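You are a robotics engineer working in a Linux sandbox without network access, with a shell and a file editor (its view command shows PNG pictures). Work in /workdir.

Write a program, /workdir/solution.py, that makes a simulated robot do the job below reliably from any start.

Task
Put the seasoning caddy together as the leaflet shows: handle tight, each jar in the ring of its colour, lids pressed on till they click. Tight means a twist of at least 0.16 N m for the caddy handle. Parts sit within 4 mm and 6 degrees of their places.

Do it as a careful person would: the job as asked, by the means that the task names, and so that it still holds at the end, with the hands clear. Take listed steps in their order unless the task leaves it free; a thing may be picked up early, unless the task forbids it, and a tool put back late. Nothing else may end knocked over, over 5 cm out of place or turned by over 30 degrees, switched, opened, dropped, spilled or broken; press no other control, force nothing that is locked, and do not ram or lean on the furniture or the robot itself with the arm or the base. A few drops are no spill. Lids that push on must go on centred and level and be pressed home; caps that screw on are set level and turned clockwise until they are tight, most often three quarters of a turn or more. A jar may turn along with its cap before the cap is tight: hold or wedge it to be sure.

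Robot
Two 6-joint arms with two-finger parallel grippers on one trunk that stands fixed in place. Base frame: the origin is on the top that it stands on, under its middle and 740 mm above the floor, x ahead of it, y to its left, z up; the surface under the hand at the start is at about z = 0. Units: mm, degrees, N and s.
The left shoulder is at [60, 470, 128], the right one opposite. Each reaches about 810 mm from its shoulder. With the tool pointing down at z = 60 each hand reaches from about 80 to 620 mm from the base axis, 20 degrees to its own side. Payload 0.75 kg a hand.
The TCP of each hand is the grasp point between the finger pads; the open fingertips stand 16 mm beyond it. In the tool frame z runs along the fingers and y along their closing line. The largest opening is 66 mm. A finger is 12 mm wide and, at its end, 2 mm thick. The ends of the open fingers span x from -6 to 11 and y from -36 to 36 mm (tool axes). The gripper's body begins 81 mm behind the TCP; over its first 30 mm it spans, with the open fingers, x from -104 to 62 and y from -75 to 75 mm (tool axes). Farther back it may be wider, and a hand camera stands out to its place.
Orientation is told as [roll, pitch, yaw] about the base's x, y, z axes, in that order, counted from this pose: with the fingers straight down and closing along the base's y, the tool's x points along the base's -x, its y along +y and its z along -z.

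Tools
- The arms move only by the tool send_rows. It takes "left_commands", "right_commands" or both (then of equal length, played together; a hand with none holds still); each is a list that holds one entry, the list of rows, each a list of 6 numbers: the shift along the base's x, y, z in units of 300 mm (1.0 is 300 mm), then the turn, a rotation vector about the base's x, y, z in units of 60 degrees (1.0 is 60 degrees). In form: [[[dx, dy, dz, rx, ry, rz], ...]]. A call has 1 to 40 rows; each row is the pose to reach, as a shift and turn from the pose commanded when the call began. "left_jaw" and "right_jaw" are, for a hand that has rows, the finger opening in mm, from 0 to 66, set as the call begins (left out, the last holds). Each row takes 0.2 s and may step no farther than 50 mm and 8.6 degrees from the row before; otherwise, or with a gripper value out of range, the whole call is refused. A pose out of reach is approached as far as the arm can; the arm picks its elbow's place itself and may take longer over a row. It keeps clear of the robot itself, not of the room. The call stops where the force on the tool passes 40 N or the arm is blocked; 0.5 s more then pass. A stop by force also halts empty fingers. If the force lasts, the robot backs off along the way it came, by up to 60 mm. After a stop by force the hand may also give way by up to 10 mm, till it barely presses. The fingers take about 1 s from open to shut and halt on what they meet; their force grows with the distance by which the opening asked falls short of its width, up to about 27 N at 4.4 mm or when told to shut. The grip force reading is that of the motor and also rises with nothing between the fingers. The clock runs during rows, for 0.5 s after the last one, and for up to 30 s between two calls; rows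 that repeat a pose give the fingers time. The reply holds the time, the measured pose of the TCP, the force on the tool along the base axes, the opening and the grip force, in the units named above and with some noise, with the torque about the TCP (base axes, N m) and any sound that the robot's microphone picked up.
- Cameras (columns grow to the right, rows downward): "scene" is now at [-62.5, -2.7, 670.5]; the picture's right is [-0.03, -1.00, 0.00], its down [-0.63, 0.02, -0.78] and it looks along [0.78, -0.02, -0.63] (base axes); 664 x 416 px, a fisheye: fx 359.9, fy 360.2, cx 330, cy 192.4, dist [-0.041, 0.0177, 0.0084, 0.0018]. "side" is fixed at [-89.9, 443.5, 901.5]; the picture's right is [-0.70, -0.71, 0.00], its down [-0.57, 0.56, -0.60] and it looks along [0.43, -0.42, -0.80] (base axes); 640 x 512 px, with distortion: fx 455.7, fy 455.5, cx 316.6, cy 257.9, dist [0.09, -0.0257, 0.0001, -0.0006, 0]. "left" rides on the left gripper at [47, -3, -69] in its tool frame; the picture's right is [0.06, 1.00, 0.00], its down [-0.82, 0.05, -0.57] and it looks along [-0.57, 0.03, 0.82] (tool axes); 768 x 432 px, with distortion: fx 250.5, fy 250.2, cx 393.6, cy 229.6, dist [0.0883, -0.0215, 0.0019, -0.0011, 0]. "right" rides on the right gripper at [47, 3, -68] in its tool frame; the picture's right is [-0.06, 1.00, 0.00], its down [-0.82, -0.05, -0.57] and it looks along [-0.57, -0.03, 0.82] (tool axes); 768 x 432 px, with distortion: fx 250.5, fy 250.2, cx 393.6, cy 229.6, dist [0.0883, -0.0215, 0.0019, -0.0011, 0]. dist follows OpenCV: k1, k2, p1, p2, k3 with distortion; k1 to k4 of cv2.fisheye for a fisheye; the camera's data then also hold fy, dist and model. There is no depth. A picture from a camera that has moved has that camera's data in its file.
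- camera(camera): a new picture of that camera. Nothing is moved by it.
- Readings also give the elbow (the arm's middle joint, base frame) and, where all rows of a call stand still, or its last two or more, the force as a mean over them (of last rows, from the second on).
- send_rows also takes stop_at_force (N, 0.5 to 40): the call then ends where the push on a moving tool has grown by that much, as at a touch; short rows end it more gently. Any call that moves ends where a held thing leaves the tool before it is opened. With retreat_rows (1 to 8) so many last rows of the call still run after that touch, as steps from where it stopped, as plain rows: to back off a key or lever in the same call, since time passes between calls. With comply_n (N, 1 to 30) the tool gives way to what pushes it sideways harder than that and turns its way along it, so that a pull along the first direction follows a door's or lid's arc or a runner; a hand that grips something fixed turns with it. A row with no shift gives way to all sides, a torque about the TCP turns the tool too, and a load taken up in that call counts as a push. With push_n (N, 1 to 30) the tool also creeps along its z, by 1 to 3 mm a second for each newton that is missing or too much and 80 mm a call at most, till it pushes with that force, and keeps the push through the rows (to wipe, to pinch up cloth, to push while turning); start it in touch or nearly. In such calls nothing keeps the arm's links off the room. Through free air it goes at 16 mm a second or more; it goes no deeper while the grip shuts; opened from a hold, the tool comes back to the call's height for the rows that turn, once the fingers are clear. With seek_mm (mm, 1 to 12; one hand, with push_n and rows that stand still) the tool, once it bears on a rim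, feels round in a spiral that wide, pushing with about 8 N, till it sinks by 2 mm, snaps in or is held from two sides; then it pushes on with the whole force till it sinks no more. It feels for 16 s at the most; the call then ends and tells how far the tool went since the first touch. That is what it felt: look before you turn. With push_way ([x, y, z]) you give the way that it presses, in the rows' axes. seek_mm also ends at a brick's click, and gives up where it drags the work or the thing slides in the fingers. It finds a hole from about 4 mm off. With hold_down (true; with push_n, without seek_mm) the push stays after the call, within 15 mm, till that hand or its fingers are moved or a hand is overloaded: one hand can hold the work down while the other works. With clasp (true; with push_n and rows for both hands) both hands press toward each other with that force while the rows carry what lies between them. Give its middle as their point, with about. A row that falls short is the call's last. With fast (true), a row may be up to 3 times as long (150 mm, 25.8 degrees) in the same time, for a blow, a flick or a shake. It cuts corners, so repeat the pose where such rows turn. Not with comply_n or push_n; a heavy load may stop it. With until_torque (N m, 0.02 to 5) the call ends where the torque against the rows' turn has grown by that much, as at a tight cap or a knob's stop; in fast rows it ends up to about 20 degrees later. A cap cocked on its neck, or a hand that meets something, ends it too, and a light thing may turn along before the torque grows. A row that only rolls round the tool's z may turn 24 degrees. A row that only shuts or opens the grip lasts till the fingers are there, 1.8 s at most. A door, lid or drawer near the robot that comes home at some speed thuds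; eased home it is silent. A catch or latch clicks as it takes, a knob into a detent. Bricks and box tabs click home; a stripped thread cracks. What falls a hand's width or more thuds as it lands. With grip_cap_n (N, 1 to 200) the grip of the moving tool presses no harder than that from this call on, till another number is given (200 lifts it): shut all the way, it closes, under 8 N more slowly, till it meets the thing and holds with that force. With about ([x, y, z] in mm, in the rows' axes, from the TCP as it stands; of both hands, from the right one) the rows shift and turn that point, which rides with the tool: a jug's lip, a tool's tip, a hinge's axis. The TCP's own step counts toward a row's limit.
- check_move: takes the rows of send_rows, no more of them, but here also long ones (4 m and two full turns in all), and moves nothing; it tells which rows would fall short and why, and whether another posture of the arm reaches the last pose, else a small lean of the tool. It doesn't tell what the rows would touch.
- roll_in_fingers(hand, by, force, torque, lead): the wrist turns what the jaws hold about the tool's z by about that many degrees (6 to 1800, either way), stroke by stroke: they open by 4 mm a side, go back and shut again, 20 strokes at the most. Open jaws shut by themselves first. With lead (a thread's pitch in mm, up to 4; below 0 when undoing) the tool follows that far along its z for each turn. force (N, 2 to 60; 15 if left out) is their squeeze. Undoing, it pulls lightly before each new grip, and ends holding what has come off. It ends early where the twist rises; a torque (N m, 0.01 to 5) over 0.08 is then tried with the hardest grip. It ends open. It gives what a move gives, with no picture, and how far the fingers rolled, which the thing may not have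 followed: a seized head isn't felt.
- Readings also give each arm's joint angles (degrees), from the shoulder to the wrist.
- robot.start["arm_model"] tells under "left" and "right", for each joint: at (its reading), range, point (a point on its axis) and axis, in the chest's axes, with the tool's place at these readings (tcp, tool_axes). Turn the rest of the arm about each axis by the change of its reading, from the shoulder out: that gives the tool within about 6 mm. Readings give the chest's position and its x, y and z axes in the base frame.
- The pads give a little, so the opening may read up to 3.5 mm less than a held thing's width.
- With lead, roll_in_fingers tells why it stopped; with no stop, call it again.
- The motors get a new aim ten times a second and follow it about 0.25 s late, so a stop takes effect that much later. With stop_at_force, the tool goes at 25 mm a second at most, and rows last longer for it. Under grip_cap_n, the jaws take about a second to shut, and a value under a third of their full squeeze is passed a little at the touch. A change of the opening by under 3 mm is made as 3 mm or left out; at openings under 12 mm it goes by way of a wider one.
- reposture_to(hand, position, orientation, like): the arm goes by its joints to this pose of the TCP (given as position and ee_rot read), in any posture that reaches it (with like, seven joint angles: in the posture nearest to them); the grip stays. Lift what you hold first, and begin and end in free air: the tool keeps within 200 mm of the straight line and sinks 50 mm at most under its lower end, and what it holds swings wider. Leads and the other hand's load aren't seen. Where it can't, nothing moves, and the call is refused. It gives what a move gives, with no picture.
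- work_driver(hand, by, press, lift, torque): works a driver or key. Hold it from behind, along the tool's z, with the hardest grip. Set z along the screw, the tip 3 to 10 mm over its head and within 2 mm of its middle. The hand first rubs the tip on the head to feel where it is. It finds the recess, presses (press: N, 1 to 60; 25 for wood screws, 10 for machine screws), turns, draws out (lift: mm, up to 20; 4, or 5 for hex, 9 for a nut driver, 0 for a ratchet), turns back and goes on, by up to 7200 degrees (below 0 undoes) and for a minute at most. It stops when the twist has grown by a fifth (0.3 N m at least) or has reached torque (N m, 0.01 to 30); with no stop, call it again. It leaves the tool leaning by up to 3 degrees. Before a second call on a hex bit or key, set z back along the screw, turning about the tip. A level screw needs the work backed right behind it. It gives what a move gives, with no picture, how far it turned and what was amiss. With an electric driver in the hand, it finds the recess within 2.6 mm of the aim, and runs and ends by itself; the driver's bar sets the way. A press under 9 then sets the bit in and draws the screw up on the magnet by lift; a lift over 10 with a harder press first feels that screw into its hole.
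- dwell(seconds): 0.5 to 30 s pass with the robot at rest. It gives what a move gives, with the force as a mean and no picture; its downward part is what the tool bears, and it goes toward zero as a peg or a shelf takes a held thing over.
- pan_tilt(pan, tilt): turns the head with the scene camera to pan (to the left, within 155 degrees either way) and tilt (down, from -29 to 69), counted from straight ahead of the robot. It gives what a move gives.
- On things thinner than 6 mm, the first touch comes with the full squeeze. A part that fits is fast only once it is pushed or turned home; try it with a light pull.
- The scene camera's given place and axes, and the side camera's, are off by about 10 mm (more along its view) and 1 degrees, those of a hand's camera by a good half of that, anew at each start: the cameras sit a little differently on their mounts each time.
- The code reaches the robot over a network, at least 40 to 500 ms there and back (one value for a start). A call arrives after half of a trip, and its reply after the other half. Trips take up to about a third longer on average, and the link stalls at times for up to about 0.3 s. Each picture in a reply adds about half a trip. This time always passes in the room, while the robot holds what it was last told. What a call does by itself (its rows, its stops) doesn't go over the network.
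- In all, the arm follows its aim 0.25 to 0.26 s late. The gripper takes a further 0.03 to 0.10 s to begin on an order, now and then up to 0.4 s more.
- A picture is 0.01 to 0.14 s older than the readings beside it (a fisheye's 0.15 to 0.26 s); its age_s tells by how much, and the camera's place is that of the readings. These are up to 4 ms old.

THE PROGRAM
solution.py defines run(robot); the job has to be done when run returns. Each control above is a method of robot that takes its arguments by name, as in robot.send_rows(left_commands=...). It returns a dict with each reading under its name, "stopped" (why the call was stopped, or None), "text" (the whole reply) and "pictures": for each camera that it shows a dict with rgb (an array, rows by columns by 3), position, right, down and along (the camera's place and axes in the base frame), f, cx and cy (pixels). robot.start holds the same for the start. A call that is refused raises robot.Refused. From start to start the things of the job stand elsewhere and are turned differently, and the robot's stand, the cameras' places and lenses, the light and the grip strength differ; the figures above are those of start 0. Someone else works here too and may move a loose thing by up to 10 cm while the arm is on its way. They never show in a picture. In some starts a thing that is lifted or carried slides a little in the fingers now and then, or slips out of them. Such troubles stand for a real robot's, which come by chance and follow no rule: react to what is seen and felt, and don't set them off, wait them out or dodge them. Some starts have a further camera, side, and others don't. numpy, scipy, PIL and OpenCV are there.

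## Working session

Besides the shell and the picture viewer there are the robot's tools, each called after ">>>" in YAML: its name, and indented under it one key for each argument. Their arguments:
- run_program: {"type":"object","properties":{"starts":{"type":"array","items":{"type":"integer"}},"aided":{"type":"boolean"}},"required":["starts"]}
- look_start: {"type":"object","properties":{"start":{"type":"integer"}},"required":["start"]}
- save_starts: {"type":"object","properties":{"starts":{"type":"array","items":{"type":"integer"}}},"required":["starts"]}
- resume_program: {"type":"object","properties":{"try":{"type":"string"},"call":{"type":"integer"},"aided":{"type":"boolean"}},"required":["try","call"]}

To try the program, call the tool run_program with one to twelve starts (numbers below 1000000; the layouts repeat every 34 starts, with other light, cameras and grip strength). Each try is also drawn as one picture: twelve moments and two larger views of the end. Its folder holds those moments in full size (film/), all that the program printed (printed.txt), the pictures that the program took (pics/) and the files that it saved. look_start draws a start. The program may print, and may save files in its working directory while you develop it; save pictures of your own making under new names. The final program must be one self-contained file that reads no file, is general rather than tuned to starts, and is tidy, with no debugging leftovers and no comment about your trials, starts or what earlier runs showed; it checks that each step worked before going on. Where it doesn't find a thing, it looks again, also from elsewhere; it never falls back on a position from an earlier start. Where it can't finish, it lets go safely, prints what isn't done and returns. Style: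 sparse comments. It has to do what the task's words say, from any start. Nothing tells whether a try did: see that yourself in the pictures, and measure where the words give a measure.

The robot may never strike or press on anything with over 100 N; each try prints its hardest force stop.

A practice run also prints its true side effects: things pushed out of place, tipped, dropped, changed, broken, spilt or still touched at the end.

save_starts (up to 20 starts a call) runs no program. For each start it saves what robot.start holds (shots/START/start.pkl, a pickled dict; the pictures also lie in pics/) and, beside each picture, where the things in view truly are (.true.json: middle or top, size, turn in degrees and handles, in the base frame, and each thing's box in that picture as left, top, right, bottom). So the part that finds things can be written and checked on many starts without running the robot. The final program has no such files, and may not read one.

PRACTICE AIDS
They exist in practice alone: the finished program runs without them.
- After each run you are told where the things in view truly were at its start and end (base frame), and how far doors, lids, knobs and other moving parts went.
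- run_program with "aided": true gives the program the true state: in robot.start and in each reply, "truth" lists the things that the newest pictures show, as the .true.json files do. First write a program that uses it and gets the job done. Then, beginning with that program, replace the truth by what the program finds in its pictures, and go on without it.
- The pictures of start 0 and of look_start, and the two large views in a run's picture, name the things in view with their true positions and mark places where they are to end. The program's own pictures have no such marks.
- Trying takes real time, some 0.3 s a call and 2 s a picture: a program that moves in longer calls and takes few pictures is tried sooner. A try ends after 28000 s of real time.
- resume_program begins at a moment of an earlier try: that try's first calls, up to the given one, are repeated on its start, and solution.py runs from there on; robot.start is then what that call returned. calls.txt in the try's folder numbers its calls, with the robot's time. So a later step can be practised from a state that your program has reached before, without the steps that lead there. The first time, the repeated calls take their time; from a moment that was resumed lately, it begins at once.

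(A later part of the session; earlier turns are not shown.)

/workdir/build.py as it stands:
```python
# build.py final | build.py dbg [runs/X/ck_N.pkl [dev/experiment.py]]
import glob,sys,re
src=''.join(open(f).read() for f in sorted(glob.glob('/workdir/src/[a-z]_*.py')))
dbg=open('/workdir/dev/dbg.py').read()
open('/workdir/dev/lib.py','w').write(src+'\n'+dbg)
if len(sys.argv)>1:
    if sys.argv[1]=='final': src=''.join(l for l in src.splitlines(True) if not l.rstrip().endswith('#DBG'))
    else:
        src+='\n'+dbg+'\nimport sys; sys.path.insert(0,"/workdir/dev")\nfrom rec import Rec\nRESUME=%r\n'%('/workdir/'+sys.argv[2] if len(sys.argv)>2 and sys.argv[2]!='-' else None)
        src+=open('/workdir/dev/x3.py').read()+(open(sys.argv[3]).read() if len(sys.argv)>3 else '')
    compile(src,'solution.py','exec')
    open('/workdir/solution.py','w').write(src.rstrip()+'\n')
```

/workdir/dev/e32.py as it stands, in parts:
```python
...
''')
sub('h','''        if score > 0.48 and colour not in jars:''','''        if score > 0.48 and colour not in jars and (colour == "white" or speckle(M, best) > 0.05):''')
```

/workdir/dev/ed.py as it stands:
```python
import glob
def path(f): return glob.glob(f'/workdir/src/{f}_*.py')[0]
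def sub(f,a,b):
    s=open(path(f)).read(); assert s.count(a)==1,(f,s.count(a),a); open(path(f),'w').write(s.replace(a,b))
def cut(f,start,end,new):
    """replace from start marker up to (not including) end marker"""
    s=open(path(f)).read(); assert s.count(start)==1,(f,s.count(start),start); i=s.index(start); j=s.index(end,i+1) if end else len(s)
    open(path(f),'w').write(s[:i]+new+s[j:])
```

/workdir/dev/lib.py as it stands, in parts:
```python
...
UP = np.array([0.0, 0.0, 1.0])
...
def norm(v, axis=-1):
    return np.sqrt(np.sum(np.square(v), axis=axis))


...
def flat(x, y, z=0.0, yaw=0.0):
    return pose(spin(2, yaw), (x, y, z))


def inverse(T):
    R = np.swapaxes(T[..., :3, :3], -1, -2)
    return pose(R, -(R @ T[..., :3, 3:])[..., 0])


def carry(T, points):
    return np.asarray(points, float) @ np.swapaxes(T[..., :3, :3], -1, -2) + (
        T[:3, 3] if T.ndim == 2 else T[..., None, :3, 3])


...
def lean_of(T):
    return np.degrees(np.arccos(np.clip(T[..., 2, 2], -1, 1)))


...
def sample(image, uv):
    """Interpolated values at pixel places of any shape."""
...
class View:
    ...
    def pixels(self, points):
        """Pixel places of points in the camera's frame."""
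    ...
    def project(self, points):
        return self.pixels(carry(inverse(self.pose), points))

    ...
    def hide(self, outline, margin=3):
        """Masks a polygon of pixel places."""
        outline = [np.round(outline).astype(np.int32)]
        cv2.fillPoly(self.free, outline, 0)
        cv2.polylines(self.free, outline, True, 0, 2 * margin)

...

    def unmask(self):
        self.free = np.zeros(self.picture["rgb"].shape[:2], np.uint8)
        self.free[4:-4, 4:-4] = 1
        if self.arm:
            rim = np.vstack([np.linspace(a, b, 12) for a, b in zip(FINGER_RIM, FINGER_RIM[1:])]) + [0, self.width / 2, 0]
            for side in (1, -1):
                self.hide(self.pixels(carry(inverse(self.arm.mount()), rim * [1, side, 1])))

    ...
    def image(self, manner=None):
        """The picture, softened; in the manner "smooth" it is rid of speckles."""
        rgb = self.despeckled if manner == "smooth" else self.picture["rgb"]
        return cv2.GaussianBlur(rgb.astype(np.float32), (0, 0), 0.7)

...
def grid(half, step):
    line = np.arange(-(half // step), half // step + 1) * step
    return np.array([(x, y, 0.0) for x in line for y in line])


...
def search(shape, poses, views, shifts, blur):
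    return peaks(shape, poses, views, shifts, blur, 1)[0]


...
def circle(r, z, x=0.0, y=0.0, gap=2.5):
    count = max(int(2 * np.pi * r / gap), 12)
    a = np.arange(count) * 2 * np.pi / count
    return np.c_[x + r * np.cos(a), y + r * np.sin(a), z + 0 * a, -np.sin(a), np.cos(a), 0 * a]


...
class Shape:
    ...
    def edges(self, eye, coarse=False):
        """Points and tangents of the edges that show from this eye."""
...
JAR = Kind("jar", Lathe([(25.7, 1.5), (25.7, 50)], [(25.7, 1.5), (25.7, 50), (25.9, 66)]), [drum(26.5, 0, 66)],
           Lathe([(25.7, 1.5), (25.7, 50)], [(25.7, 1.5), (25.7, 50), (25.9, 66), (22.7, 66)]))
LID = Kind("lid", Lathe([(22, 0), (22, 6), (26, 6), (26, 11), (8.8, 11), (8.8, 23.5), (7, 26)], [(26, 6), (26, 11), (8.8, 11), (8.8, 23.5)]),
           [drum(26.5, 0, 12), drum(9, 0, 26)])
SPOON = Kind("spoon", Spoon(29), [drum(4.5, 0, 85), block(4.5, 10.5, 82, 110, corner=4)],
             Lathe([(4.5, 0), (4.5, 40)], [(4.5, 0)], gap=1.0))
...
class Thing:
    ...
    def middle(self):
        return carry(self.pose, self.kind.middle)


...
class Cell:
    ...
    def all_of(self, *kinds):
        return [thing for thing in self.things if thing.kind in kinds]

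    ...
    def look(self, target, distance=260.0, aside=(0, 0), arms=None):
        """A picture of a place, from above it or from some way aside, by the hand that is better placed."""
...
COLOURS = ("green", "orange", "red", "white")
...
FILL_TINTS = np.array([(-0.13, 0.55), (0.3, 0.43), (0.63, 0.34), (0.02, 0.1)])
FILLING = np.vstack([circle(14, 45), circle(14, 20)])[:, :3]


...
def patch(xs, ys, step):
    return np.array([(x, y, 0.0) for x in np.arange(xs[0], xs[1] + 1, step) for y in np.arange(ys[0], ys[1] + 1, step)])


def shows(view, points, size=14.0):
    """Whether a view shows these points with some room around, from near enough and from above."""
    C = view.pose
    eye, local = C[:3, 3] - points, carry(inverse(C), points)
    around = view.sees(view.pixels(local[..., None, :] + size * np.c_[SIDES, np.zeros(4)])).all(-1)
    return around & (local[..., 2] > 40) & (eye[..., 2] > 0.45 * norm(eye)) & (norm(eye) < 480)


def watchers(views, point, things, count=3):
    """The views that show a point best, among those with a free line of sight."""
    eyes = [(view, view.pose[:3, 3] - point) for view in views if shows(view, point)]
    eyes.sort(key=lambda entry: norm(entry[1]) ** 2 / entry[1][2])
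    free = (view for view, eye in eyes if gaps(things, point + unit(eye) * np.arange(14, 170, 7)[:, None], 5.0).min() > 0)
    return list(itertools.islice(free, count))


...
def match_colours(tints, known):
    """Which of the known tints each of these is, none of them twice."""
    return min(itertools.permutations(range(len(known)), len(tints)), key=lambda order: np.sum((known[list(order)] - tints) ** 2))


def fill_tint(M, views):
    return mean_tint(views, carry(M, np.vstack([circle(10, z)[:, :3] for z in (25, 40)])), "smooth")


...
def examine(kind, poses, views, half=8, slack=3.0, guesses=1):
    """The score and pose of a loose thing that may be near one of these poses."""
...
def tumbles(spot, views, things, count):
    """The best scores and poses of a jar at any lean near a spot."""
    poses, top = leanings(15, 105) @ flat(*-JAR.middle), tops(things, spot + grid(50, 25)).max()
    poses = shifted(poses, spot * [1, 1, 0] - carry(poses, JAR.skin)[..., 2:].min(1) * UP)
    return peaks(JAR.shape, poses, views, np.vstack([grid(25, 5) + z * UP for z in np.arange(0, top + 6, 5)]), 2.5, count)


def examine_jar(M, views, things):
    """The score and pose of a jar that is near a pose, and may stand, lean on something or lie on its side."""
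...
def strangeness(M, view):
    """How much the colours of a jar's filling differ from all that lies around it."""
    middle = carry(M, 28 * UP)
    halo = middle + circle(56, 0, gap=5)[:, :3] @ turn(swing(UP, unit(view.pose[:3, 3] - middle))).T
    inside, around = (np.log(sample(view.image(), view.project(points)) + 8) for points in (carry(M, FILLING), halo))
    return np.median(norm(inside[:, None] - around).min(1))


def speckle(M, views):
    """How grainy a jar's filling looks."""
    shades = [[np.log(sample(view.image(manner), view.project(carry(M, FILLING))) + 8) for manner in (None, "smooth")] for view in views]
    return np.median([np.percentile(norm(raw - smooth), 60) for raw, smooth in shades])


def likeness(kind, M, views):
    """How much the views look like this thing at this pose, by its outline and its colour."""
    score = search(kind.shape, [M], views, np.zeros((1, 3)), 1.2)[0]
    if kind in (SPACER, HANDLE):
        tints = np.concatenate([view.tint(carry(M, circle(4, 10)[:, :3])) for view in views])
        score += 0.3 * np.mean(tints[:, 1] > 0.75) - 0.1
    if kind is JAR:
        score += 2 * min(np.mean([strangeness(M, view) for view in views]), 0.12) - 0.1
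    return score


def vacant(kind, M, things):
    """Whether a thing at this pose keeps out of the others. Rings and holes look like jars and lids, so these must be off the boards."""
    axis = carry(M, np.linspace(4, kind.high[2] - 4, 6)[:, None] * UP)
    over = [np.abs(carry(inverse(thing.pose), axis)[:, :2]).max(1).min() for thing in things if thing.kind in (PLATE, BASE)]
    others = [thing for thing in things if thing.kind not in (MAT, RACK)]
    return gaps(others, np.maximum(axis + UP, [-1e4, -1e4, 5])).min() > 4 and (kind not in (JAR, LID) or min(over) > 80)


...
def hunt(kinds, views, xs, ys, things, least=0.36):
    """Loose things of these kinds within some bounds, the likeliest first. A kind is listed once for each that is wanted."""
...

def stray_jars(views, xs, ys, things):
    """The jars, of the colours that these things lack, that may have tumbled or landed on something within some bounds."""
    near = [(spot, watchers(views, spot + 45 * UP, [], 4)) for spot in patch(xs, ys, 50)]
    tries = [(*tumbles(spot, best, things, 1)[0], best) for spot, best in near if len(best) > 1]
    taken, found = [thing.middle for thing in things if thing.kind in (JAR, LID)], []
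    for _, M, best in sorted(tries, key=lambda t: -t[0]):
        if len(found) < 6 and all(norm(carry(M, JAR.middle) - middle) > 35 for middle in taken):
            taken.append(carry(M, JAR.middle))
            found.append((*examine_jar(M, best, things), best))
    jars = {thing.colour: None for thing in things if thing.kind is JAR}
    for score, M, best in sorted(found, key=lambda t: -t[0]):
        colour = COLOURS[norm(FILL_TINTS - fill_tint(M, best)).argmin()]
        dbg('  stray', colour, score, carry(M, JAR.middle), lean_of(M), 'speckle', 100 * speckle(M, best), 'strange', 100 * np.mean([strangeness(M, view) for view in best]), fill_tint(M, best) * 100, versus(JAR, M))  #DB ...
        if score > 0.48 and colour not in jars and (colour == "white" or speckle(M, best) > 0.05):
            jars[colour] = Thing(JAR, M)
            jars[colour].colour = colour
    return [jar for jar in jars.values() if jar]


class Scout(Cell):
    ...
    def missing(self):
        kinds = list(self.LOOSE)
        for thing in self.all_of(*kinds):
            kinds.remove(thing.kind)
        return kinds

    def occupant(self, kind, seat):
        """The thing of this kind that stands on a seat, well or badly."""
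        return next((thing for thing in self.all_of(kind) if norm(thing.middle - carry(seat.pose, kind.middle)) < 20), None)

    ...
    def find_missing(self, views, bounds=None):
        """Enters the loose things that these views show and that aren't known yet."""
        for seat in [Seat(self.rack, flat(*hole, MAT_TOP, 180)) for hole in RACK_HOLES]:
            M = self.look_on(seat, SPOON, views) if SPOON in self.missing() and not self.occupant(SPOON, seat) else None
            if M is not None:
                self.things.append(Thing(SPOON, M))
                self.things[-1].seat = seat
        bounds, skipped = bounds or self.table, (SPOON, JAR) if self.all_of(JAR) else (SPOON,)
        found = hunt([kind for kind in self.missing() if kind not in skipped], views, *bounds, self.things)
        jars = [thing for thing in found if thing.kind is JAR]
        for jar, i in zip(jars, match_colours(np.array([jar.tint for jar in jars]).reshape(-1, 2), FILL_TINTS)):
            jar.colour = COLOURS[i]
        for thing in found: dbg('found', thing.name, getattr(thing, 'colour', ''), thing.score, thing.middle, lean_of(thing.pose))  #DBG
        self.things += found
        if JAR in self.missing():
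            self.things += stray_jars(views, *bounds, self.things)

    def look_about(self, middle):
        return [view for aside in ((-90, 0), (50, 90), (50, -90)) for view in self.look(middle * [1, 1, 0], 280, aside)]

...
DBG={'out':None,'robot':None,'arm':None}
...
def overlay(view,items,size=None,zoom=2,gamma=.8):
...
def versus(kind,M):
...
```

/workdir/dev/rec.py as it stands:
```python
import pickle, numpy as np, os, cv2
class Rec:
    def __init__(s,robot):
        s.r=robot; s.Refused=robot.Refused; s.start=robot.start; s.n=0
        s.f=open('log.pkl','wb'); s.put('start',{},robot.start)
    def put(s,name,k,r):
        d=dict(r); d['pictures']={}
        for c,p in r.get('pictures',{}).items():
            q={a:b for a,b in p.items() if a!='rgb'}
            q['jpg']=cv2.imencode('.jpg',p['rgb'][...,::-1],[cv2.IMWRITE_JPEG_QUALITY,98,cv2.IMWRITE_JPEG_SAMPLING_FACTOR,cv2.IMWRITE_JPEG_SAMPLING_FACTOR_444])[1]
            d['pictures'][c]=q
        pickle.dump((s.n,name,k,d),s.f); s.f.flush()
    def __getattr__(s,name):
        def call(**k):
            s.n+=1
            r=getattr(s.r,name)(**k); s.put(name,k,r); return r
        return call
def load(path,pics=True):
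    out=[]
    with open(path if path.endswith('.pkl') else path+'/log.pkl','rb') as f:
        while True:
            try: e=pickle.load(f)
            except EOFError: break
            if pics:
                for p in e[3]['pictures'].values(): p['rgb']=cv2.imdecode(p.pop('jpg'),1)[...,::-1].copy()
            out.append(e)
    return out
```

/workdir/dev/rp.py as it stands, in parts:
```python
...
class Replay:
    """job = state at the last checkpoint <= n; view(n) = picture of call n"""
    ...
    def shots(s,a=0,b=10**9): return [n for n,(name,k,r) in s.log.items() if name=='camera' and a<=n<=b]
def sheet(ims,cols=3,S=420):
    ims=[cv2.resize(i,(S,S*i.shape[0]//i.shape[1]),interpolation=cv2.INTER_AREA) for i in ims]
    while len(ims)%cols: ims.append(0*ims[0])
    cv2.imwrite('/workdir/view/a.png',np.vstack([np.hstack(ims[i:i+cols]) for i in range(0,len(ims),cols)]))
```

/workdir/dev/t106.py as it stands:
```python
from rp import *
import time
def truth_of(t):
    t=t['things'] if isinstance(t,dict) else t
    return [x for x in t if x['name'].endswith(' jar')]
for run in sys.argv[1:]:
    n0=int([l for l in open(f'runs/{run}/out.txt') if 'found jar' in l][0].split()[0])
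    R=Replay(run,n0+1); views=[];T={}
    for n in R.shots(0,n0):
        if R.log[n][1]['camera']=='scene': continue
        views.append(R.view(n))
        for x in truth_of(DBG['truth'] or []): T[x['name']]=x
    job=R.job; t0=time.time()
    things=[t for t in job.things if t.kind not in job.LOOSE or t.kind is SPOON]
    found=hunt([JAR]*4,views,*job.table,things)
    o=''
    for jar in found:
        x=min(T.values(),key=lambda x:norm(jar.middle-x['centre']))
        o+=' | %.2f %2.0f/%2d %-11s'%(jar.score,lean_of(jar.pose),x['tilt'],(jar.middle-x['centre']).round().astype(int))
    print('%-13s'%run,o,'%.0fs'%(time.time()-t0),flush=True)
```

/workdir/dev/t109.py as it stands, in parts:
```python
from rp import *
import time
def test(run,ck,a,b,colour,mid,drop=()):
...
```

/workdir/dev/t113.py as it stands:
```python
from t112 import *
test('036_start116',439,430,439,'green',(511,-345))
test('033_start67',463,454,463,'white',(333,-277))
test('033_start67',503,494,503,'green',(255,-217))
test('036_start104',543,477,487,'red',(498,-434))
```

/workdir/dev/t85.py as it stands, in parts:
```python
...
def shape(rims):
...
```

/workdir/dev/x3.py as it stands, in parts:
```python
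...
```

```bash
cd /workdir && grep -n "def find_missing" -A 16 src_bak_036/i_scout.py && cat src/f_room.py && cat > dev/e33.py <<'EOF'
from ed import *
sub('c','''    def unmask(self):''','''    def hide_edges(self, shape, M):
        T = inverse(self.pose) @ M
        for uv in self.pixels(carry(T, shape.edges(inverse(T)[:3, 3])[0])):
            self.hide(uv[None], 3)

    def unmask(self):''')
sub('h','''    near = [(spot, watchers(views, spot + 45 * UP, [], 4)) for spot in patch(xs, ys, 50)]
''','''    near = [(spot, watchers(views, spot + 45 * UP, [], 4)) for spot in patch(xs, ys, 50)]
    for view, thing in itertools.product(views, things):
        if thing.kind.shape:
            view.hide_edges(thing.kind.shape, thing.pose)
''')
sub('h','''        if score > 0.48 and colour not in jars and (colour == "white" or speckle(M, best) > 0.05):''','''        if score > 0.48 and colour not in jars:''')
EOF
cd dev && python3 e33.py && cd .. && python3 build.py && (python3 dev/t113.py | grep -v " 0\.[0-2][0-9] \[" > /tmp/a.txt & python3 dev/t109.py | grep -v " 0\.[0-2][0-9] \[" > /tmp/b.txt; wait; cat /tmp/a.txt /tmp/b.txt)
```

```text
179:    def find_missing(self, views, bounds=None):
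180-        """Enters the loose things that these views show and that aren't known yet."""
181-        for seat in [Seat(self.rack, flat(*hole, MAT_TOP, 180)) for hole in RACK_HOLES]:
182-            M = self.look_on(seat, SPOON, views) if SPOON in self.missing() and not self.occupant(SPOON, seat) else None
183-            if M is not None:
184-                self.things.append(Thing(SPOON, M))
185-                self.things[-1].seat = seat
186-        found = hunt([kind for kind in self.missing() if kind is not SPOON], views, *(bounds or self.table), self.things)
187-        jars = [thing for thing in found if thing.kind is JAR]
188-        free = [i for i, colour in enumerate(COLOURS) if colour not in [jar.colour for jar in self.all_of(JAR)]]
189-        for jar, i in zip(jars, match_colours(np.array([jar.tint for jar in jars]).reshape(-1, 2), FILL_TINTS[free])):
190-            jar.colour = COLOURS[free[i]]
191-        for thing in found: dbg('found', thing.name, getattr(thing, 'colour', ''), thing.score, thing.middle, lean_of(thing.pose))  #DBG
192-        self.things += found
193-
194-    def look_about(self, middle):
195-        return [view for aside in ((-90, 0), (50, 90), (50, -90)) for view in self.look(middle * [1, 1, 0], 280, aside)]
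# ---------------------------------------------------------------- room to move

FINGER_BALLS = np.array([(x, y, z, r) for z, y, r, xs in (
    (15.2, 1.3, 1.3, (-0.5, 3.5, 7.5)), (9, 2.7, 2.2, (-2, 3, 8)), (2, 4.5, 3.3, (-3.5, 2.5, 8.5)), (-8, 7.5, 5, (-5.5, 1.5, 8.5)),
    (-20, 11, 8, (-8, 0, 9)), (-35, 15, 12, (-11, 9)), (-52, 19, 16, (-13, 9)), (-70, 23, 20, (-13, 13))) for x in xs])
BODY_BALLS = np.array([(x, y, -98, 21) for x in (-14, 14) for y in (-60, -36, -12, 12, 36, 60)]
                      + [(-84, 0, -115, 38), (-45, 0, -130, 24), (52, 0, -78, 17), (0, 0, -135, 38), (0, 0, -170, 38), (0, 0, -200, 40)])


def hand_balls(width):
    finger = FINGER_BALLS + [0, width / 2, 0, 0]
    return np.vstack([finger, finger * [1, -1, 1, 1], BODY_BALLS])


def gaps(things, centres, most=40.0):
    """The distance of each point from the nearest thing or the table, up to a limit."""
    least = np.minimum(centres[..., 2], most)
    for thing in things:
        solids = thing.kind.solids
        local = carry(inverse(thing.pose), centres)
        near = ((local > thing.kind.low - most) & (local < thing.kind.high + most)).all(-1)
        if near.any():
            corner = solids[:, 6]
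            d = np.abs(local[near][:, None] - solids[:, :3]) - solids[:, 3:6]
            d = np.stack([box_distance(d[..., :2] + corner[:, None]) - corner, d[..., 2]], -1)
            least[near] = np.minimum(least[near], box_distance(d).min(-1))
    return least


def tops(things, points):
    """The height of what lies under these points: the table, a mat or a board."""
    heights = np.zeros(points.shape[:-1])
    for thing in things:
        if thing.kind in (MAT, RACK, BASE, PLATE):
            board = thing.kind.solids[0]
            inside = (np.abs(carry(inverse(thing.pose), points)[..., :2] - board[:2]) < board[3:5]).all(-1)
            heights = np.maximum(heights, inside * round(thing.pose[2, 3] + board[2] + board[5]))
    return heights


def box_distance(d):
    return norm(np.maximum(d, 0)) + np.minimum(d.max(-1), 0)


def foot_room(arm, T, width):
    """How far the hand stays from the zone around the arm's foot, by the robot's own readings."""
    balls = hand_balls(width)
    centres = np.maximum(carry(forward(arm.joints(T)), balls[:, :3]) + arm.shoulder * UP, [-1e4, -1e4, 40])
    return np.min(gaps([Thing(FOOT_ZONE, np.eye(4))], centres, 60.0) - balls[:, 3], -1)


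def clearance(arm, T, balls, things):
    """How far the arm and these balls of the tool's frame stay from the things at each pose, up to 25 mm."""
    q = arm.joints(T)
    upper = spin(2, q[:, 0]) @ spin(1, q[:, 1])
    elbow = arm.shoulder + carry(pose(upper), [(0, 0, UPPER_RISE), (ELBOW_SET, 0, UPPER_RISE)])
    fore = (upper @ spin(1, np.maximum(q[:, 2], 12)))[:, None, :, 2]
    forearm = carry(T, [(0, 0, -WRIST_TO_TCP)]) - fore * np.array([45, 90, 135, 180])[:, None]
    centres = np.concatenate([carry(T, balls[:, :3]), forearm, elbow], 1)
    return np.minimum((gaps(things, centres, 65.0) - np.r_[balls[:, 3], [40] * 4, 18, 35]).min(1), 25)


== 036_start116 430 green 4
   stray orange 0.66 [414 -171 63.0] 55.32 speckle 16.05 strange 14.04 [47.2 54.1] T[73.7 103 20.0] tilt 55/0
   stray green 0.55 [488 -405 31.6] 0.00 speckle 18.64 strange 24.82 [-11.6 57.1] T[-5.2 -0.6 -1.4] tilt 0/0
   stray orange 0.45 [433 -313 42.5] 117.87 speckle 3.78 strange 5.41 [21.2 38.6] T[92.7 -39.4 -0.5] tilt 118/0
[('green', array([ 488., -405.,   32.]))] 24s
== 033_start67 454 white 4
   stray white 0.84 [345 -327 42.7] 0.05 speckle 2.26 strange 15.96 [1.3 12.3] T[-8.0 -2.6 -0.3] tilt 0/0
   stray orange 0.49 [539 -148 30.0] 99.32 speckle 14.61 strange 26.99 [40.7 37.0] T[186 176 -13.0] tilt 99/0
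   stray orange 0.48 [305 -125 45.4] 61.47 speckle 4.41 strange 10.67 [34.5 33.2] T[42.5 90.4 2.4] tilt 61/0
   stray orange 0.43 [473 -461 43.2] 28.08 speckle 2.48 strange 4.31 [27.2 44.4] T[120 -137 0.2] tilt 28/0
   stray orange 0.34 [213 -98.6 53.3] 106.13 speckle 3.16 strange 9.31 [37.9 33.3] T[-49.5 116 10.3] tilt 106/0
   stray orange 0.31 [534 -309 44.2] 67.94 speckle 4.81 strange 2.15 [23.9 36.6] T[181 14.7 1.2] tilt 68/0
[('white', array([ 345., -327.,   43.]))] 33s
== 033_start67 494 green 4
   stray green 0.49 [269 -215 41.8] 0.01 speckle 22.25 strange 31.40 [-12.4 56.3] T[-6.4 -2.5 -1.2] tilt 0/0
   stray white 0.38 [453 -245 58.9] 56.66 speckle 5.60 strange 18.12 [7.3 12.1] T[100 79.3 15.9] tilt 57/0
   stray orange 0.36 [301 -113 44.5] 79.55 speckle 2.13 strange 4.05 [36.3 39.6] T[25.8 98.7 1.5] tilt 80/0
[('green', array([ 269., -215.,   42.]))] 30s
== 036_start104 477 red 4
   stray red 0.68 [529 -507 32.5] 0.01 speckle 14.23 strange 11.83 [62.2 25.8] T[0.5 -5.9 -0.5] tilt 0/0
   stray orange 0.56 [433 -354 43.5] 112.82 speckle 5.67 strange 9.96 [14.3 30.0] T[74.9 14.0 0.5] tilt 113/0
   stray orange 0.54 [525 -262 45.4] 21.55 speckle 10.21 strange 17.12 [27.4 30.7] T[167 106 2.4] tilt 22/0
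   stray orange 0.47 [433 -490 44.4] 113.57 speckle 1.84 strange 7.03 [17.0 35.1] T[-95.8 11.1 11.4] tilt 114/0
   stray orange 0.38 [432 -423 44.0] 108.34 speckle 2.50 strange 7.30 [17.6 35.8] T[73.9 -55.0 1.0] tilt 108/0
[('red', array([ 529., -507.,   33.]))] 28s
== 040_start102 481 red 3
   stray red 0.62 [269 -92.6 83.0] 0.01 speckle 15.53 strange 25.09 [79.3 41.7] T[-3.8 1.4 0] tilt 0/0
   stray orange 0.50 [283 -51.3 32.8] 0.00 speckle 25.03 strange 16.33 [33.9 28.7] T[10.3 42.7 -50.2] tilt 0/0
   stray orange 0.45 [381 -26.9 53.0] 74.51 speckle 5.62 strange 12.22 [37.5 37.5] T[5.5 -39.9 2.0] tilt 75/0
   stray white 0.44 [385 -156 89.4] 31.81 speckle 4.86 strange 8.93 [1.7 9.6] T[112 -61.9 6.4] tilt 32/0
   stray orange 0.40 [350 -93.1 92.9] 72.19 speckle 6.69 strange 13.48 [40.3 43.0] T[77.3 0.9 9.9] tilt 72/0
   stray orange 0.36 [321 -9.6 58.1] 0.00 speckle 9.93 strange 12.28 [38.7 38.2] T[-54.7 -22.6 7.1] tilt 0/0
[('red', array([269., -93.,  83.]))] 44s
== 040_start102 585 white 3
   stray white 0.54 [248 -209 36.0] 90.17 speckle 0.72 strange 49.14 [0 3.5] T[-3.6 0.3 0] tilt 90/90
   stray red 0.53 [273 -44.9 64.6] 45.94 speckle 8.63 strange 20.58 [95.6 40.9] T[-4.6 0.1 0.6] tilt 46/46
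   stray white 0.46 [44.5 -40.8 33.9] 108.67 speckle 3.04 strange 11.63 [13.0 22.3] T[-234 4.2 -30.1] tilt 109/46
   stray green 0.39 [352 -130 73.1] 38.87 speckle 3.43 strange 4.24 [-16.8 71.4] T[74.4 -85.4 9.1] tilt 39/46
   stray orange 0.38 [269 -106 90.1] 49.89 speckle 7.52 strange 13.52 [25.2 35.5] T[-8.6 -61.1 26.1] tilt 50/46
[('white', array([ 248., -209.,   36.])), ('red', array([273., -45.,  65.]))] 25s
== 040_start102 619 white 3
   stray red 0.58 [271 -43.6 63.6] 47.14 speckle 11.85 strange 30.47 [95.0 41.1] T[-6.0 1.4 -0.4] tilt 47/45
   stray white 0.58 [319 -211 36.5] 90.06 speckle 1.10 strange 61.77 [0.1 6.7] T[-3.1 1.2 0.5] tilt 90/90
   stray orange 0.38 [445 -157 95.8] 51.12 speckle 9.50 strange 16.60 [21.5 37.1] T[123 54.8 59.8] tilt 51/90
   stray orange 0.35 [338 -66.6 65.4] 45.45 speckle 11.66 strange 21.19 [38.5 43.1] T[61.2 -21.6 1.4] tilt 45/45
   stray orange 0.31 [144 -38.7 88.6] 60.66 speckle 4.41 strange 9.38 [17.9 31.4] T[-133 6.3 24.6] tilt 61/45
[('red', array([271., -44.,  64.])), ('white', array([ 319., -211.,   37.]))] 38s
== 036_start102 450 red 3
   stray red 0.79 [329 -152 50.8] 48.32 speckle 12.22 strange 33.71 [86.0 40.1] T[-3.3 1.7 0.8] tilt 48/50
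   stray orange 0.54 [357 -75.9 35.1] 0.00 speckle 5.33 strange 14.99 [26.4 22.0] T[24.6 78.1 -14.9] tilt 0/50
   stray orange 0.42 [378 -124 58.6] 16.23 speckle 9.06 strange 15.08 [24.2 37.2] T[45.7 30.2 8.6] tilt 16/50
   stray orange 0.38 [189 -333 47.9] 33.81 speckle 7.96 strange 9.72 [19.6 34.9] T[-138 -59.9 4.9] tilt 34/0
   stray orange 0.37 [279 -59.4 33.2] 0.00 speckle 4.37 strange 10.86 [32.0 27.0] T[-53.1 94.6 -16.8] tilt 0/50
[('red', array([ 329., -152.,   51.]))] 34s
== 036_start102 505 red 3
   stray green 0.60 [350 -77.1 78.2] 10.46 speckle 13.67 strange 20.39 [-14.1 75.6] T[-9.3 -10.1 27.2] tilt 10/0
   stray red 0.60 [255 -164 35.9] 88.80 speckle 14.94 strange 49.63 [86.8 32.7] T[-4.2 1.2 -0.1] tilt 89/90
   stray orange 0.47 [278 -44.8 43.0] 41.77 speckle 10.80 strange 8.97 [37.2 35.7] T[-80.9 22.2 -8.0] tilt 42/0
   stray orange 0.34 [285 -106 65.6] 22.01 speckle 3.22 strange 10.69 [36.2 31.4] T[26.3 59.4 29.6] tilt 22/90
[('red', array([ 255., -164.,   36.]))] 31s
```

```bash
cd /workdir && cat > dev/e34.py <<'EOF'
from ed import *
cut('h','def stray_jars(',None,'''def unexplained(views, things):
    """These views, with the edges of these things masked."""
    for view, thing in itertools.product(views, things):
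        if thing.kind.shape:
            view.hide_edges(thing.kind.shape, thing.pose)
    return views


def stray_jars(views, xs, ys, things):
    """Colours and poses of what may be jars that have tumbled or landed on something within some bounds, the likeliest first."""
    near = [(spot, watchers(views, spot + 45 * UP, [], 4)) for spot in patch(xs, ys, 50)]
    unexplained(views, things)
    tries = [(*tumbles(spot, best, things, 1)[0], best) for spot, best in near if len(best) > 1]
    taken, found = [thing.middle for thing in things if thing.kind in (JAR, LID)], []
    for _, M, best in sorted(tries, key=lambda t: -t[0]):
        if len(found) < 6 and all(norm(carry(M, JAR.middle) - middle) > 35 for middle in taken):
            taken.append(carry(M, JAR.middle))
            found.append((*examine_jar(M, best, things), best))
    for score, M, best in found: dbg('  stray', COLOURS[norm(FILL_TINTS - fill_tint(M, best)).argmin()], score, carry(M, JAR.middle), lean_of(M), versus(JAR, M))  #DBG
    return [(COLOURS[norm(FILL_TINTS - fill_tint(M, best)).argmin()], M) for score, M, best in sorted(found, key=lambda t: -t[0]) if score > 0.44]


''')
cut('h','def speckle(','def likeness(','')
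sub('h','''FILLING = np.vstack([circle(14, 45), circle(14, 20)])[:, :3]
''','')
sub('h','''    inside, around = (np.log(sample(view.image(), view.project(points)) + 8) for points in (carry(M, FILLING), halo))
''','''    filling = carry(M, np.vstack([circle(14, 45), circle(14, 20)])[:, :3])
    inside, around = (np.log(sample(view.image(), view.project(points)) + 8) for points in (filling, halo))
''')
cut('i','''        bounds, skipped = bounds or self.table''','''    def look_about(''','''        found = hunt([kind for kind in self.missing() if kind is not SPOON], views, *(bounds or self.table), self.things)
        jars, free = [thing for thing in found if thing.kind is JAR], [COLOURS.index(colour) for colour in self.missing_colours()]
        for jar, i in zip(jars, match_colours(np.array([jar.tint for jar in jars]).reshape(-1, 2), FILL_TINTS[free])):
            jar.colour = COLOURS[free[i]]
        for thing in found: dbg('found', thing.name, getattr(thing, 'colour', ''), thing.score, thing.middle, lean_of(thing.pose))  #DBG
        self.things += found
        if self.missing_colours():
            self.find_strays(views, bounds or self.table)

    def find_strays(self, views, bounds):
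        """Enters the jars that don't stand on the table, each after a second look."""
        for colour, M in stray_jars(views, *bounds, self.things):
            if colour in self.missing_colours():
                fresh = unexplained(self.look_about(carry(M, JAR.middle)), self.things)
                score, M = examine(JAR, [M], fresh, 2) if fresh else (0, M)
                dbg('second look', colour, score, carry(M, JAR.middle), lean_of(M), versus(JAR, M))  #DBG
                if score > 0.42:
                    self.things.append(Thing(JAR, M))
                    self.things[-1].colour = colour

''')
sub('i','''    def occupant(self''','''    def missing_colours(self):
        return [colour for colour in COLOURS if colour not in [jar.colour for jar in self.all_of(JAR)]]

    def occupant(self''')
EOF
cd dev && python3 e34.py && cd .. && python3 build.py && cat > dev/t114.py <<'EOF'
from rp import *
import time
def test(run,ck,a,b,colour,mid,drop=()):
    R=Replay(run,ck); job=R.job; views=[R.view(n) for n in R.shots(a,b)]
    T={}
    for n in R.shots(a,b):
        R.view(n); t=DBG['truth']; t=t['things'] if isinstance(t,dict) else t
        for x in t: T[x['name']]=x
    DBG['truth']=list(T.values())
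    things=[t for t in job.things if not(t.kind is JAR and t.colour in (colour,*drop))]
    print('==',run,a,colour,len(views))
    f=hunt([JAR]*3,views,*[np.clip([at-150,at+150],*e) for at,e in zip(mid,job.table)],things,0.15)
    for j in f: print('  %.2f'%j.score,j.middle.round(),round(lean_of(j.pose)),COLOURS[norm(FILL_TINTS-j.tint).argmin()],versus(JAR,j.pose))
test('036_start104',543,477,487,'red',(498,-434))
test('036_start116',439,430,439,'green',(511,-345))
test('033_start67',463,454,463,'white',(333,-277))
test('033_start67',503,494,503,'green',(255,-217))
test('040_start102',538,481,486,'red',(331,-167))
test('040_start102',593,585,593,'white',(250,-210))
test('040_start102',627,619,627,'white',(320,-210))
test('036_start102',456,450,456,'red',(336,-191))
test('036_start102',512,505,512,'red',(258,-169))
EOF
python3 dev/t114.py
```

```text
== 036_start104 477 red 4
  0.36 [ 386. -469.   57.] 42 orange T[46.3 -12.8 13.9] tilt 42/0
  0.31 [ 434. -355.   46.] 112 orange T[76.3 12.7 3.0] tilt 112/0
  0.29 [ 357. -371.   43.] 0 white T[-1.4 -3.4 -0.4] tilt 0/0
== 036_start116 430 green 4
  0.46 [ 488. -405.   32.] 0 green T[-5.2 -0.6 -1.5] tilt 0/0
  0.37 [ 377. -213.   44.] 0 white T[36.5 60.9 1.4] tilt 0/0
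  0.26 [ 352. -279.   50.] 106 white T[11.7 -5.4 6.8] tilt 106/0
== 033_start67 454 white 4
  0.84 [ 345. -327.   43.] 0 white T[-8.0 -2.6 -0.3] tilt 0/0
  0.40 [ 473. -461.   44.] 28 orange T[120 -137 0.8] tilt 28/0
  0.31 [ 300. -126.   52.] 110 orange T[38.1 89.1 9.5] tilt 110/0
== 033_start67 494 green 4
  0.49 [ 269. -215.   41.] 0 green T[-6.2 -2.7 -1.7] tilt 0/0
  0.20 [ 236. -134.   58.] 52 white T[-38.7 77.8 15.0] tilt 52/0
  0.16 [ 433. -122.   52.] 13 orange T[124 -129 0.5] tilt 13/0
== 040_start102 481 red 3
  0.35 [ 250. -261.   40.] 34 orange T[-76.6 12.2 -3.2] tilt 34/0
  0.19 [ 235. -164.   36.] 108 white T[-38.2 -69.9 -46.9] tilt 108/0
  0.18 [ 216. -100.   45.] 63 red T[-57.5 -5.8 -38.3] tilt 63/0
== 040_start102 585 white 3
  0.37 [ 248. -209.   36.] 90 white T[-3.6 0.2 0.1] tilt 90/90
  0.33 [ 339. -126.   63.] 54 orange T[60.9 -81.1 -1.3] tilt 54/46
  0.26 [ 258. -137.   42.] 47 orange T[6.4 71.9 6.2] tilt 47/90
== 040_start102 619 white 3
  0.40 [ 319. -211.   37.] 90 white T[-3.1 1.2 0.5] tilt 90/90
  0.28 [ 182. -341.   40.] 34 orange T[-140 -129 4.1] tilt 34/90
  0.22 [ 372. -133.   54.] 50 orange T[50.2 79.4 18.4] tilt 50/90
== 036_start102 450 red 3
  0.49 [ 329. -153.   50.] 49 red T[-3.3 1.1 0.3] tilt 49/50
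  0.37 [ 387. -166.   91.] 10 white T[55.1 -11.9 41.4] tilt 10/50
  0.23 [ 449. -220.   46.] 70 orange T[122 53.1 3.2] tilt 70/0
== 036_start102 505 red 3
  0.44 [ 255. -164.   36.] 89 red T[-4.1 1.2 -0.4] tilt 89/90
  0.38 [ 363. -134.   99.] 49 green T[3.7 -66.9 48.5] tilt 49/0
  0.30 [ 172. -328.   47.] 35 orange T[-155 -55.3 3.9] tilt 35/0
```

```bash
cd /workdir && cat > dev/t115.py <<'EOF'
from rp import *
R=Replay('036_start104',543); job=R.job; views=[R.view(n) for n in R.shots(477,487)]
things=[t for t in job.things if not(t.kind is JAR and t.colour=='red')]
print(job.table,[(t.name,t.middle.round()) for t in things if norm(t.middle[:2]-[528,-507])<200])
xs,ys=[np.clip([at-150,at+150],*e) for at,e in zip((498,-434),job.table)]
for spot in patch(xs,ys,44):
    if norm(spot[:2]-[528,-507])<50:
        best=watchers(views,spot+15*UP+JAR.middle,things); print(spot,len(best),len(watchers(views,spot+48*UP,[])))
        if best:
            s,M=search(JAR.shape,[flat(*spot[:2],5)],best,grid(24,4),2.5); print('  ',s,M[:3,3],vacant(JAR,M,things))
p=np.array([528,-507,45.]); print(len(watchers(views,p,things,4)),[shows(v,p) for v in views])
sheet([overlay(v,[(JAR.shape,flat(528,-507,0))],None) for v in views],2,640)
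EOF
python3 dev/t115.py
```

```text
((80, 620), (np.float64(-753.4261992730922), np.float64(466.5738007269078))) [('spoon', array([ 417., -523.,   64.])), ('spoon', array([ 418., -455.,   64.])), ('spoon', array([ 418., -384.,   64.])), ('lid', array([ 340., -533.,   23.])), ('jar', array([ 338., -459.,   42.]))]
[ 480. -496.    0.] 3 3
   0.11128994199523613 [ 504. -492.    5.] True
[ 524. -540.    0.] 0 0
[ 524. -496.    0.] 1 1
   0.46045861794398385 [ 528. -508.    5.] True
[ 568. -496.    0.] 0 0
0 [np.False_, np.False_, np.False_, np.False_]
```

```bash
cd /workdir && cat > dev/e35.py <<'EOF'
from ed import *
sub('i','''        jars, free = [thing for thing in found if thing.kind is JAR], [COLOURS.index(colour) for colour in self.missing_colours()]
''','''        found = [thing for thing in found if thing.kind is not JAR or nearest_colour(thing.tint) in self.missing_colours()]
        jars, free = [thing for thing in found if thing.kind is JAR], [COLOURS.index(colour) for colour in self.missing_colours()]
''')
sub('h','''def fill_tint(M, views):''','''def nearest_colour(tint):
    return COLOURS[norm(FILL_TINTS - tint).argmin()]


def fill_tint(M, views):''')
s=open(path('h')).read().replace("COLOURS[norm(FILL_TINTS - fill_tint(M, best)).argmin()]","nearest_colour(fill_tint(M, best))"); open(path('h'),'w').write(s)
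EOF
cd dev && python3 e35.py && cd .. && python3 build.py && (python3 dev/t106.py 036_start102 036_start103 036_start104 036_start105 036_start106 036_start116 > /tmp/a.txt & python3 dev/t106.py 036_start129 036_start132 033_start67 033_start66 033_start64 > /tmp/b.txt; wait; cat /tmp/a.txt /tmp/b.txt); cat src/g_cell.py
```

```text
036_start102   | 0.85  0/ 0 [-3  1  0]  | 0.74  0/ 0 [-4  1  0]  | 0.69  0/ 0 [-3  1  0]  | 0.59  0/ 0 [-2  0 -2]  5s
036_start103   | 0.75  0/ 0 [-1 -2  0]  | 0.69  0/ 0 [-1 -2  0]  | 0.64  0/ 0 [ 1 -1  0]  | 0.58  0/ 0 [-2 -2 -1]  6s
036_start104   | 0.74  0/ 0 [-2 -3 -1]  | 0.68  0/ 0 [-2 -3 -1]  | 0.66  0/ 0 [-2 -4 -1]  | 0.52  0/ 0 [-1 -3 -1]  6s
036_start105   | 0.76  0/ 0 [ 0 -3  0]  | 0.72  0/ 0 [ 0 -3  0]  | 0.69  0/ 0 [-1 -3  0]  | 0.52  0/ 0 [-1 -3 -1]  6s
036_start106   | 0.82  0/ 0 [-6 -3 -1]  | 0.64  0/ 0 [-7 -2 -1]  | 0.60 17/16 [-5 -3  1]  | 0.54 18/19 [-7 -3 -1]  8s
036_start116   | 0.74  0/ 0 [-4  0  0]  | 0.70  0/ 0 [-5 -1  0]  | 0.70  0/ 0 [-5  0  1]  | 0.50  0/ 0 [-6 -1  1]  5s
036_start129   | 0.82  0/ 0 [3 0 0]     | 0.70  0/ 0 [ 2  0 -1]  | 0.66  0/ 0 [3 0 0]     | 0.48  0/ 0 [ 3  0 -1]  6s
036_start132   | 0.80  0/ 0 [3 2 0]     | 0.70  0/ 0 [3 4 0]     | 0.55  0/ 0 [3 2 0]     | 0.48 26/ 0 [ 7 -5  9]  6s
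# ---------------------------------------------------------------- moving about

def bent(path, lack):
    """A path, bent at random away from where it lacks room."""
    dice, now, steps = np.random.default_rng(0), lack(path), np.arange(len(path))
    for _ in range(150):
        if now.max() < 1:
            break
        at, width = dice.choice(steps, p=now / now.sum()), dice.integers(4, 25)
        bump = np.interp(steps, [max(at - width, -1), at, min(at + width, steps[-1])], [0, 1, 0])
        trial, new = shifted(path, bump[:, None] * dice.normal(0, 4 + now[at] / 2, 3)), now.copy()
        new[bump > 0] = lack(trial[bump > 0])
        if norm(new) < norm(now):
            path, now = trial, new
    return path


class Cell:
    """The arms and the things around them."""

    def __init__(self, robot):
        self.robot = robot
        self.arms = [Arm(robot, "left"), Arm(robot, "right")]
        self.things = [Thing(TRUNK, np.eye(4))] + [Thing(ARM_FOOT, flat(*arm.shoulder[:2])) for arm in self.arms]
        self.floor = 150.0  # hands and loads cross the table above this

    def all_of(self, *kinds):
        return [thing for thing in self.things if thing.kind in kinds]

    def other(self, arm):
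        return self.arms[arm is self.arms[0]]

    @staticmethod
    def rest_of(arm):
        return arm.shoulder * [0, 0.87, 0] + [290, 0, 250]

    @staticmethod
    def balls(arm, width):
        if not arm.load:
            return hand_balls(width)
        return np.vstack([hand_balls(width), np.pad(carry(arm.grip, arm.load.kind.skin), ((0, 0), (0, 1)))])

    def room(self, arm, T, balls, without=()):
        things = [thing for thing in self.things if thing not in without and thing is not arm.load]
        return clearance(arm, T, balls, things + [Thing(IDLE_HAND, flat(*self.rest_of(self.other(arm))))])

    def ways(self, arm, here, goal, balls):
        """Ways from one pose to another, the lowest first, each as a list of legs."""
        hang = max(T[2, 3] - np.min(carry(T, balls[:, :3])[:, 2] - balls[:, 3]) for T in (here, goal))
        step = apart(goal, here)
        if norm(step[:2]) < 30 and norm(step[3:]) < 20:
            yield [straight(here, goal, 20)]
        for rise in (0, 25, 50, 80, 120, 160):
            height = max(here[2, 3], goal[2, 3], self.floor + hang) + rise
            for pull in (0, 70, 140):
                up, over = (arm.within_reach(shifted(T, (height - T[2, 3]) * UP), pull) for T in (here, goal))
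                yield [straight(here, up, 28), arm.route(up, over), straight(over, goal, 28)]

    def travel(self, arm, goal, jaw=None):
        """Takes the hand over whatever is in the way to a pose."""
        self.park(self.other(arm))
        arm.parked = False
        ends, balls = np.array([arm.tool, goal]), self.balls(arm, max(arm.width, jaw or 0))
        end_room, end_slack = np.minimum(self.room(arm, ends, balls), 10), min(arm.slack(ends).min(), 0)

        def lack(path):
            """By how much each pose is too near to something or too far for the arm."""
            away = [norm(path[:, :2, 3] - T[:2, 3]) + norm(apart(path, T)[:, 3:]) for T in ends]
            wanted = np.minimum(np.min(end_room[:, None] - 2.5 + 0.2 * np.array(away), 0), 18)
            return np.maximum(wanted - self.room(arm, path, balls), 0) + 3 * np.maximum(end_slack - 1.5 - arm.slack(path), 0)

        tried = []
        for legs in self.ways(arm, *ends, balls):
            rows = np.concatenate([np.concatenate([leg, leg[-1:][:len(leg) > 1]]) for leg in legs])
            path = np.concatenate([straight(A, B, 12) for A, B in zip([ends[0], *rows], rows)])
            tried.append((norm(lack(path)), path))
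            if tried[-1][0] == 0:
                break
        else:
            paths = [bent(path, lack) for _, path in sorted(tried, key=lambda entry: entry[0])[:3]]
            rows = min(paths, key=lambda path: lack(path).max())
            dbg('  bent', arm.side, goal[:3, 3], min(t[0] for t in tried), np.array([lack(path).max() for path in paths]))  #DBG
            if lack(rows).max() > 10:
                raise Retry("no free way for the hand")
        arm.follow(rows, jaw=jaw)

    def park(self, arm):
        if arm.parked:
            return
        other = self.other(arm)
        other.parked, was = True, other.parked
        options = pose(tool_turn(np.arange(-180, 180, 20)), self.rest_of(arm))
        fit = (arm.slack(options) > 0) & (self.room(arm, options, hand_balls(66)) > 20)
        try:
            self.travel(arm, options[np.argmin(np.abs(arm.joints(options)[:, 5] - np.clip(arm.q[5], -60, 60)) + 1000 * ~fit)])
            arm.parked = True
        finally:
            other.parked = was

    def shoot(self, arm):
        reply = self.robot.camera(camera=arm.side)
        DBG['truth'] = reply.get('truth')  #DBG
        return View(reply["pictures"][arm.side], arm)

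    def vantages(self, arm, target, distance, pitches=(-40, -25, -10, 5, 20, 35), rolls=(-20, 0, 20)):
        """Free poses from which the camera has the target above the fingers."""
        R = tool_turn(*np.array(list(itertools.product(range(-180, 180, 15), pitches, rolls)), float).T)
        T = pose(R, target - R @ carry(arm.mount(), distance * unit([0, -0.5, 1])))
        T = T[(arm.slack(T) > 4) & (T[:, 2, 3] > self.floor + 15)]
        return T[self.room(arm, T, hand_balls(66)) > 20] if len(T) else T

    def look(self, target, distance=260.0, aside=(0, 0), arms=None):
        """A picture of a place, from above it or from some way aside, by the hand that is better placed."""
        best = (np.inf, None, None)
        for arm in arms or self.arms:
            T = self.vantages(arm, target, distance)
            if len(T):
                q = arm.joints(T)
                cost = norm((T @ arm.mount())[:, :2, 3] - target[:2] - aside) / 3 + 0.15 * np.abs(q[:, 5] - arm.q[5]) + 15 * arm.parked
                if cost.min() < best[0]:
                    best = (cost.min(), arm, T[cost.argmin()])
        _, arm, T = best
        if not arm:
            return []
        try:
            self.travel(arm, T, None if arm.load else 66)
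        except Retry:
            return []
        return [self.shoot(arm)]

Traceback (most recent call last):
  File "/workdir/dev/t106.py", line 8, in <module>
    R=Replay(run,n0+1); views=[];T={}
  File "/workdir/dev/rp.py", line 11, in __init__
    s.at(n)
    ~~~~^^^
  File "/workdir/dev/rp.py", line 13, in at
    c=max(m for m in (int(f.split('_')[-1][:-4]) for f in glob.glob(s.run+'/ck_*.pkl')) if m<=n)
ValueError: max() iterable argument is empty
```

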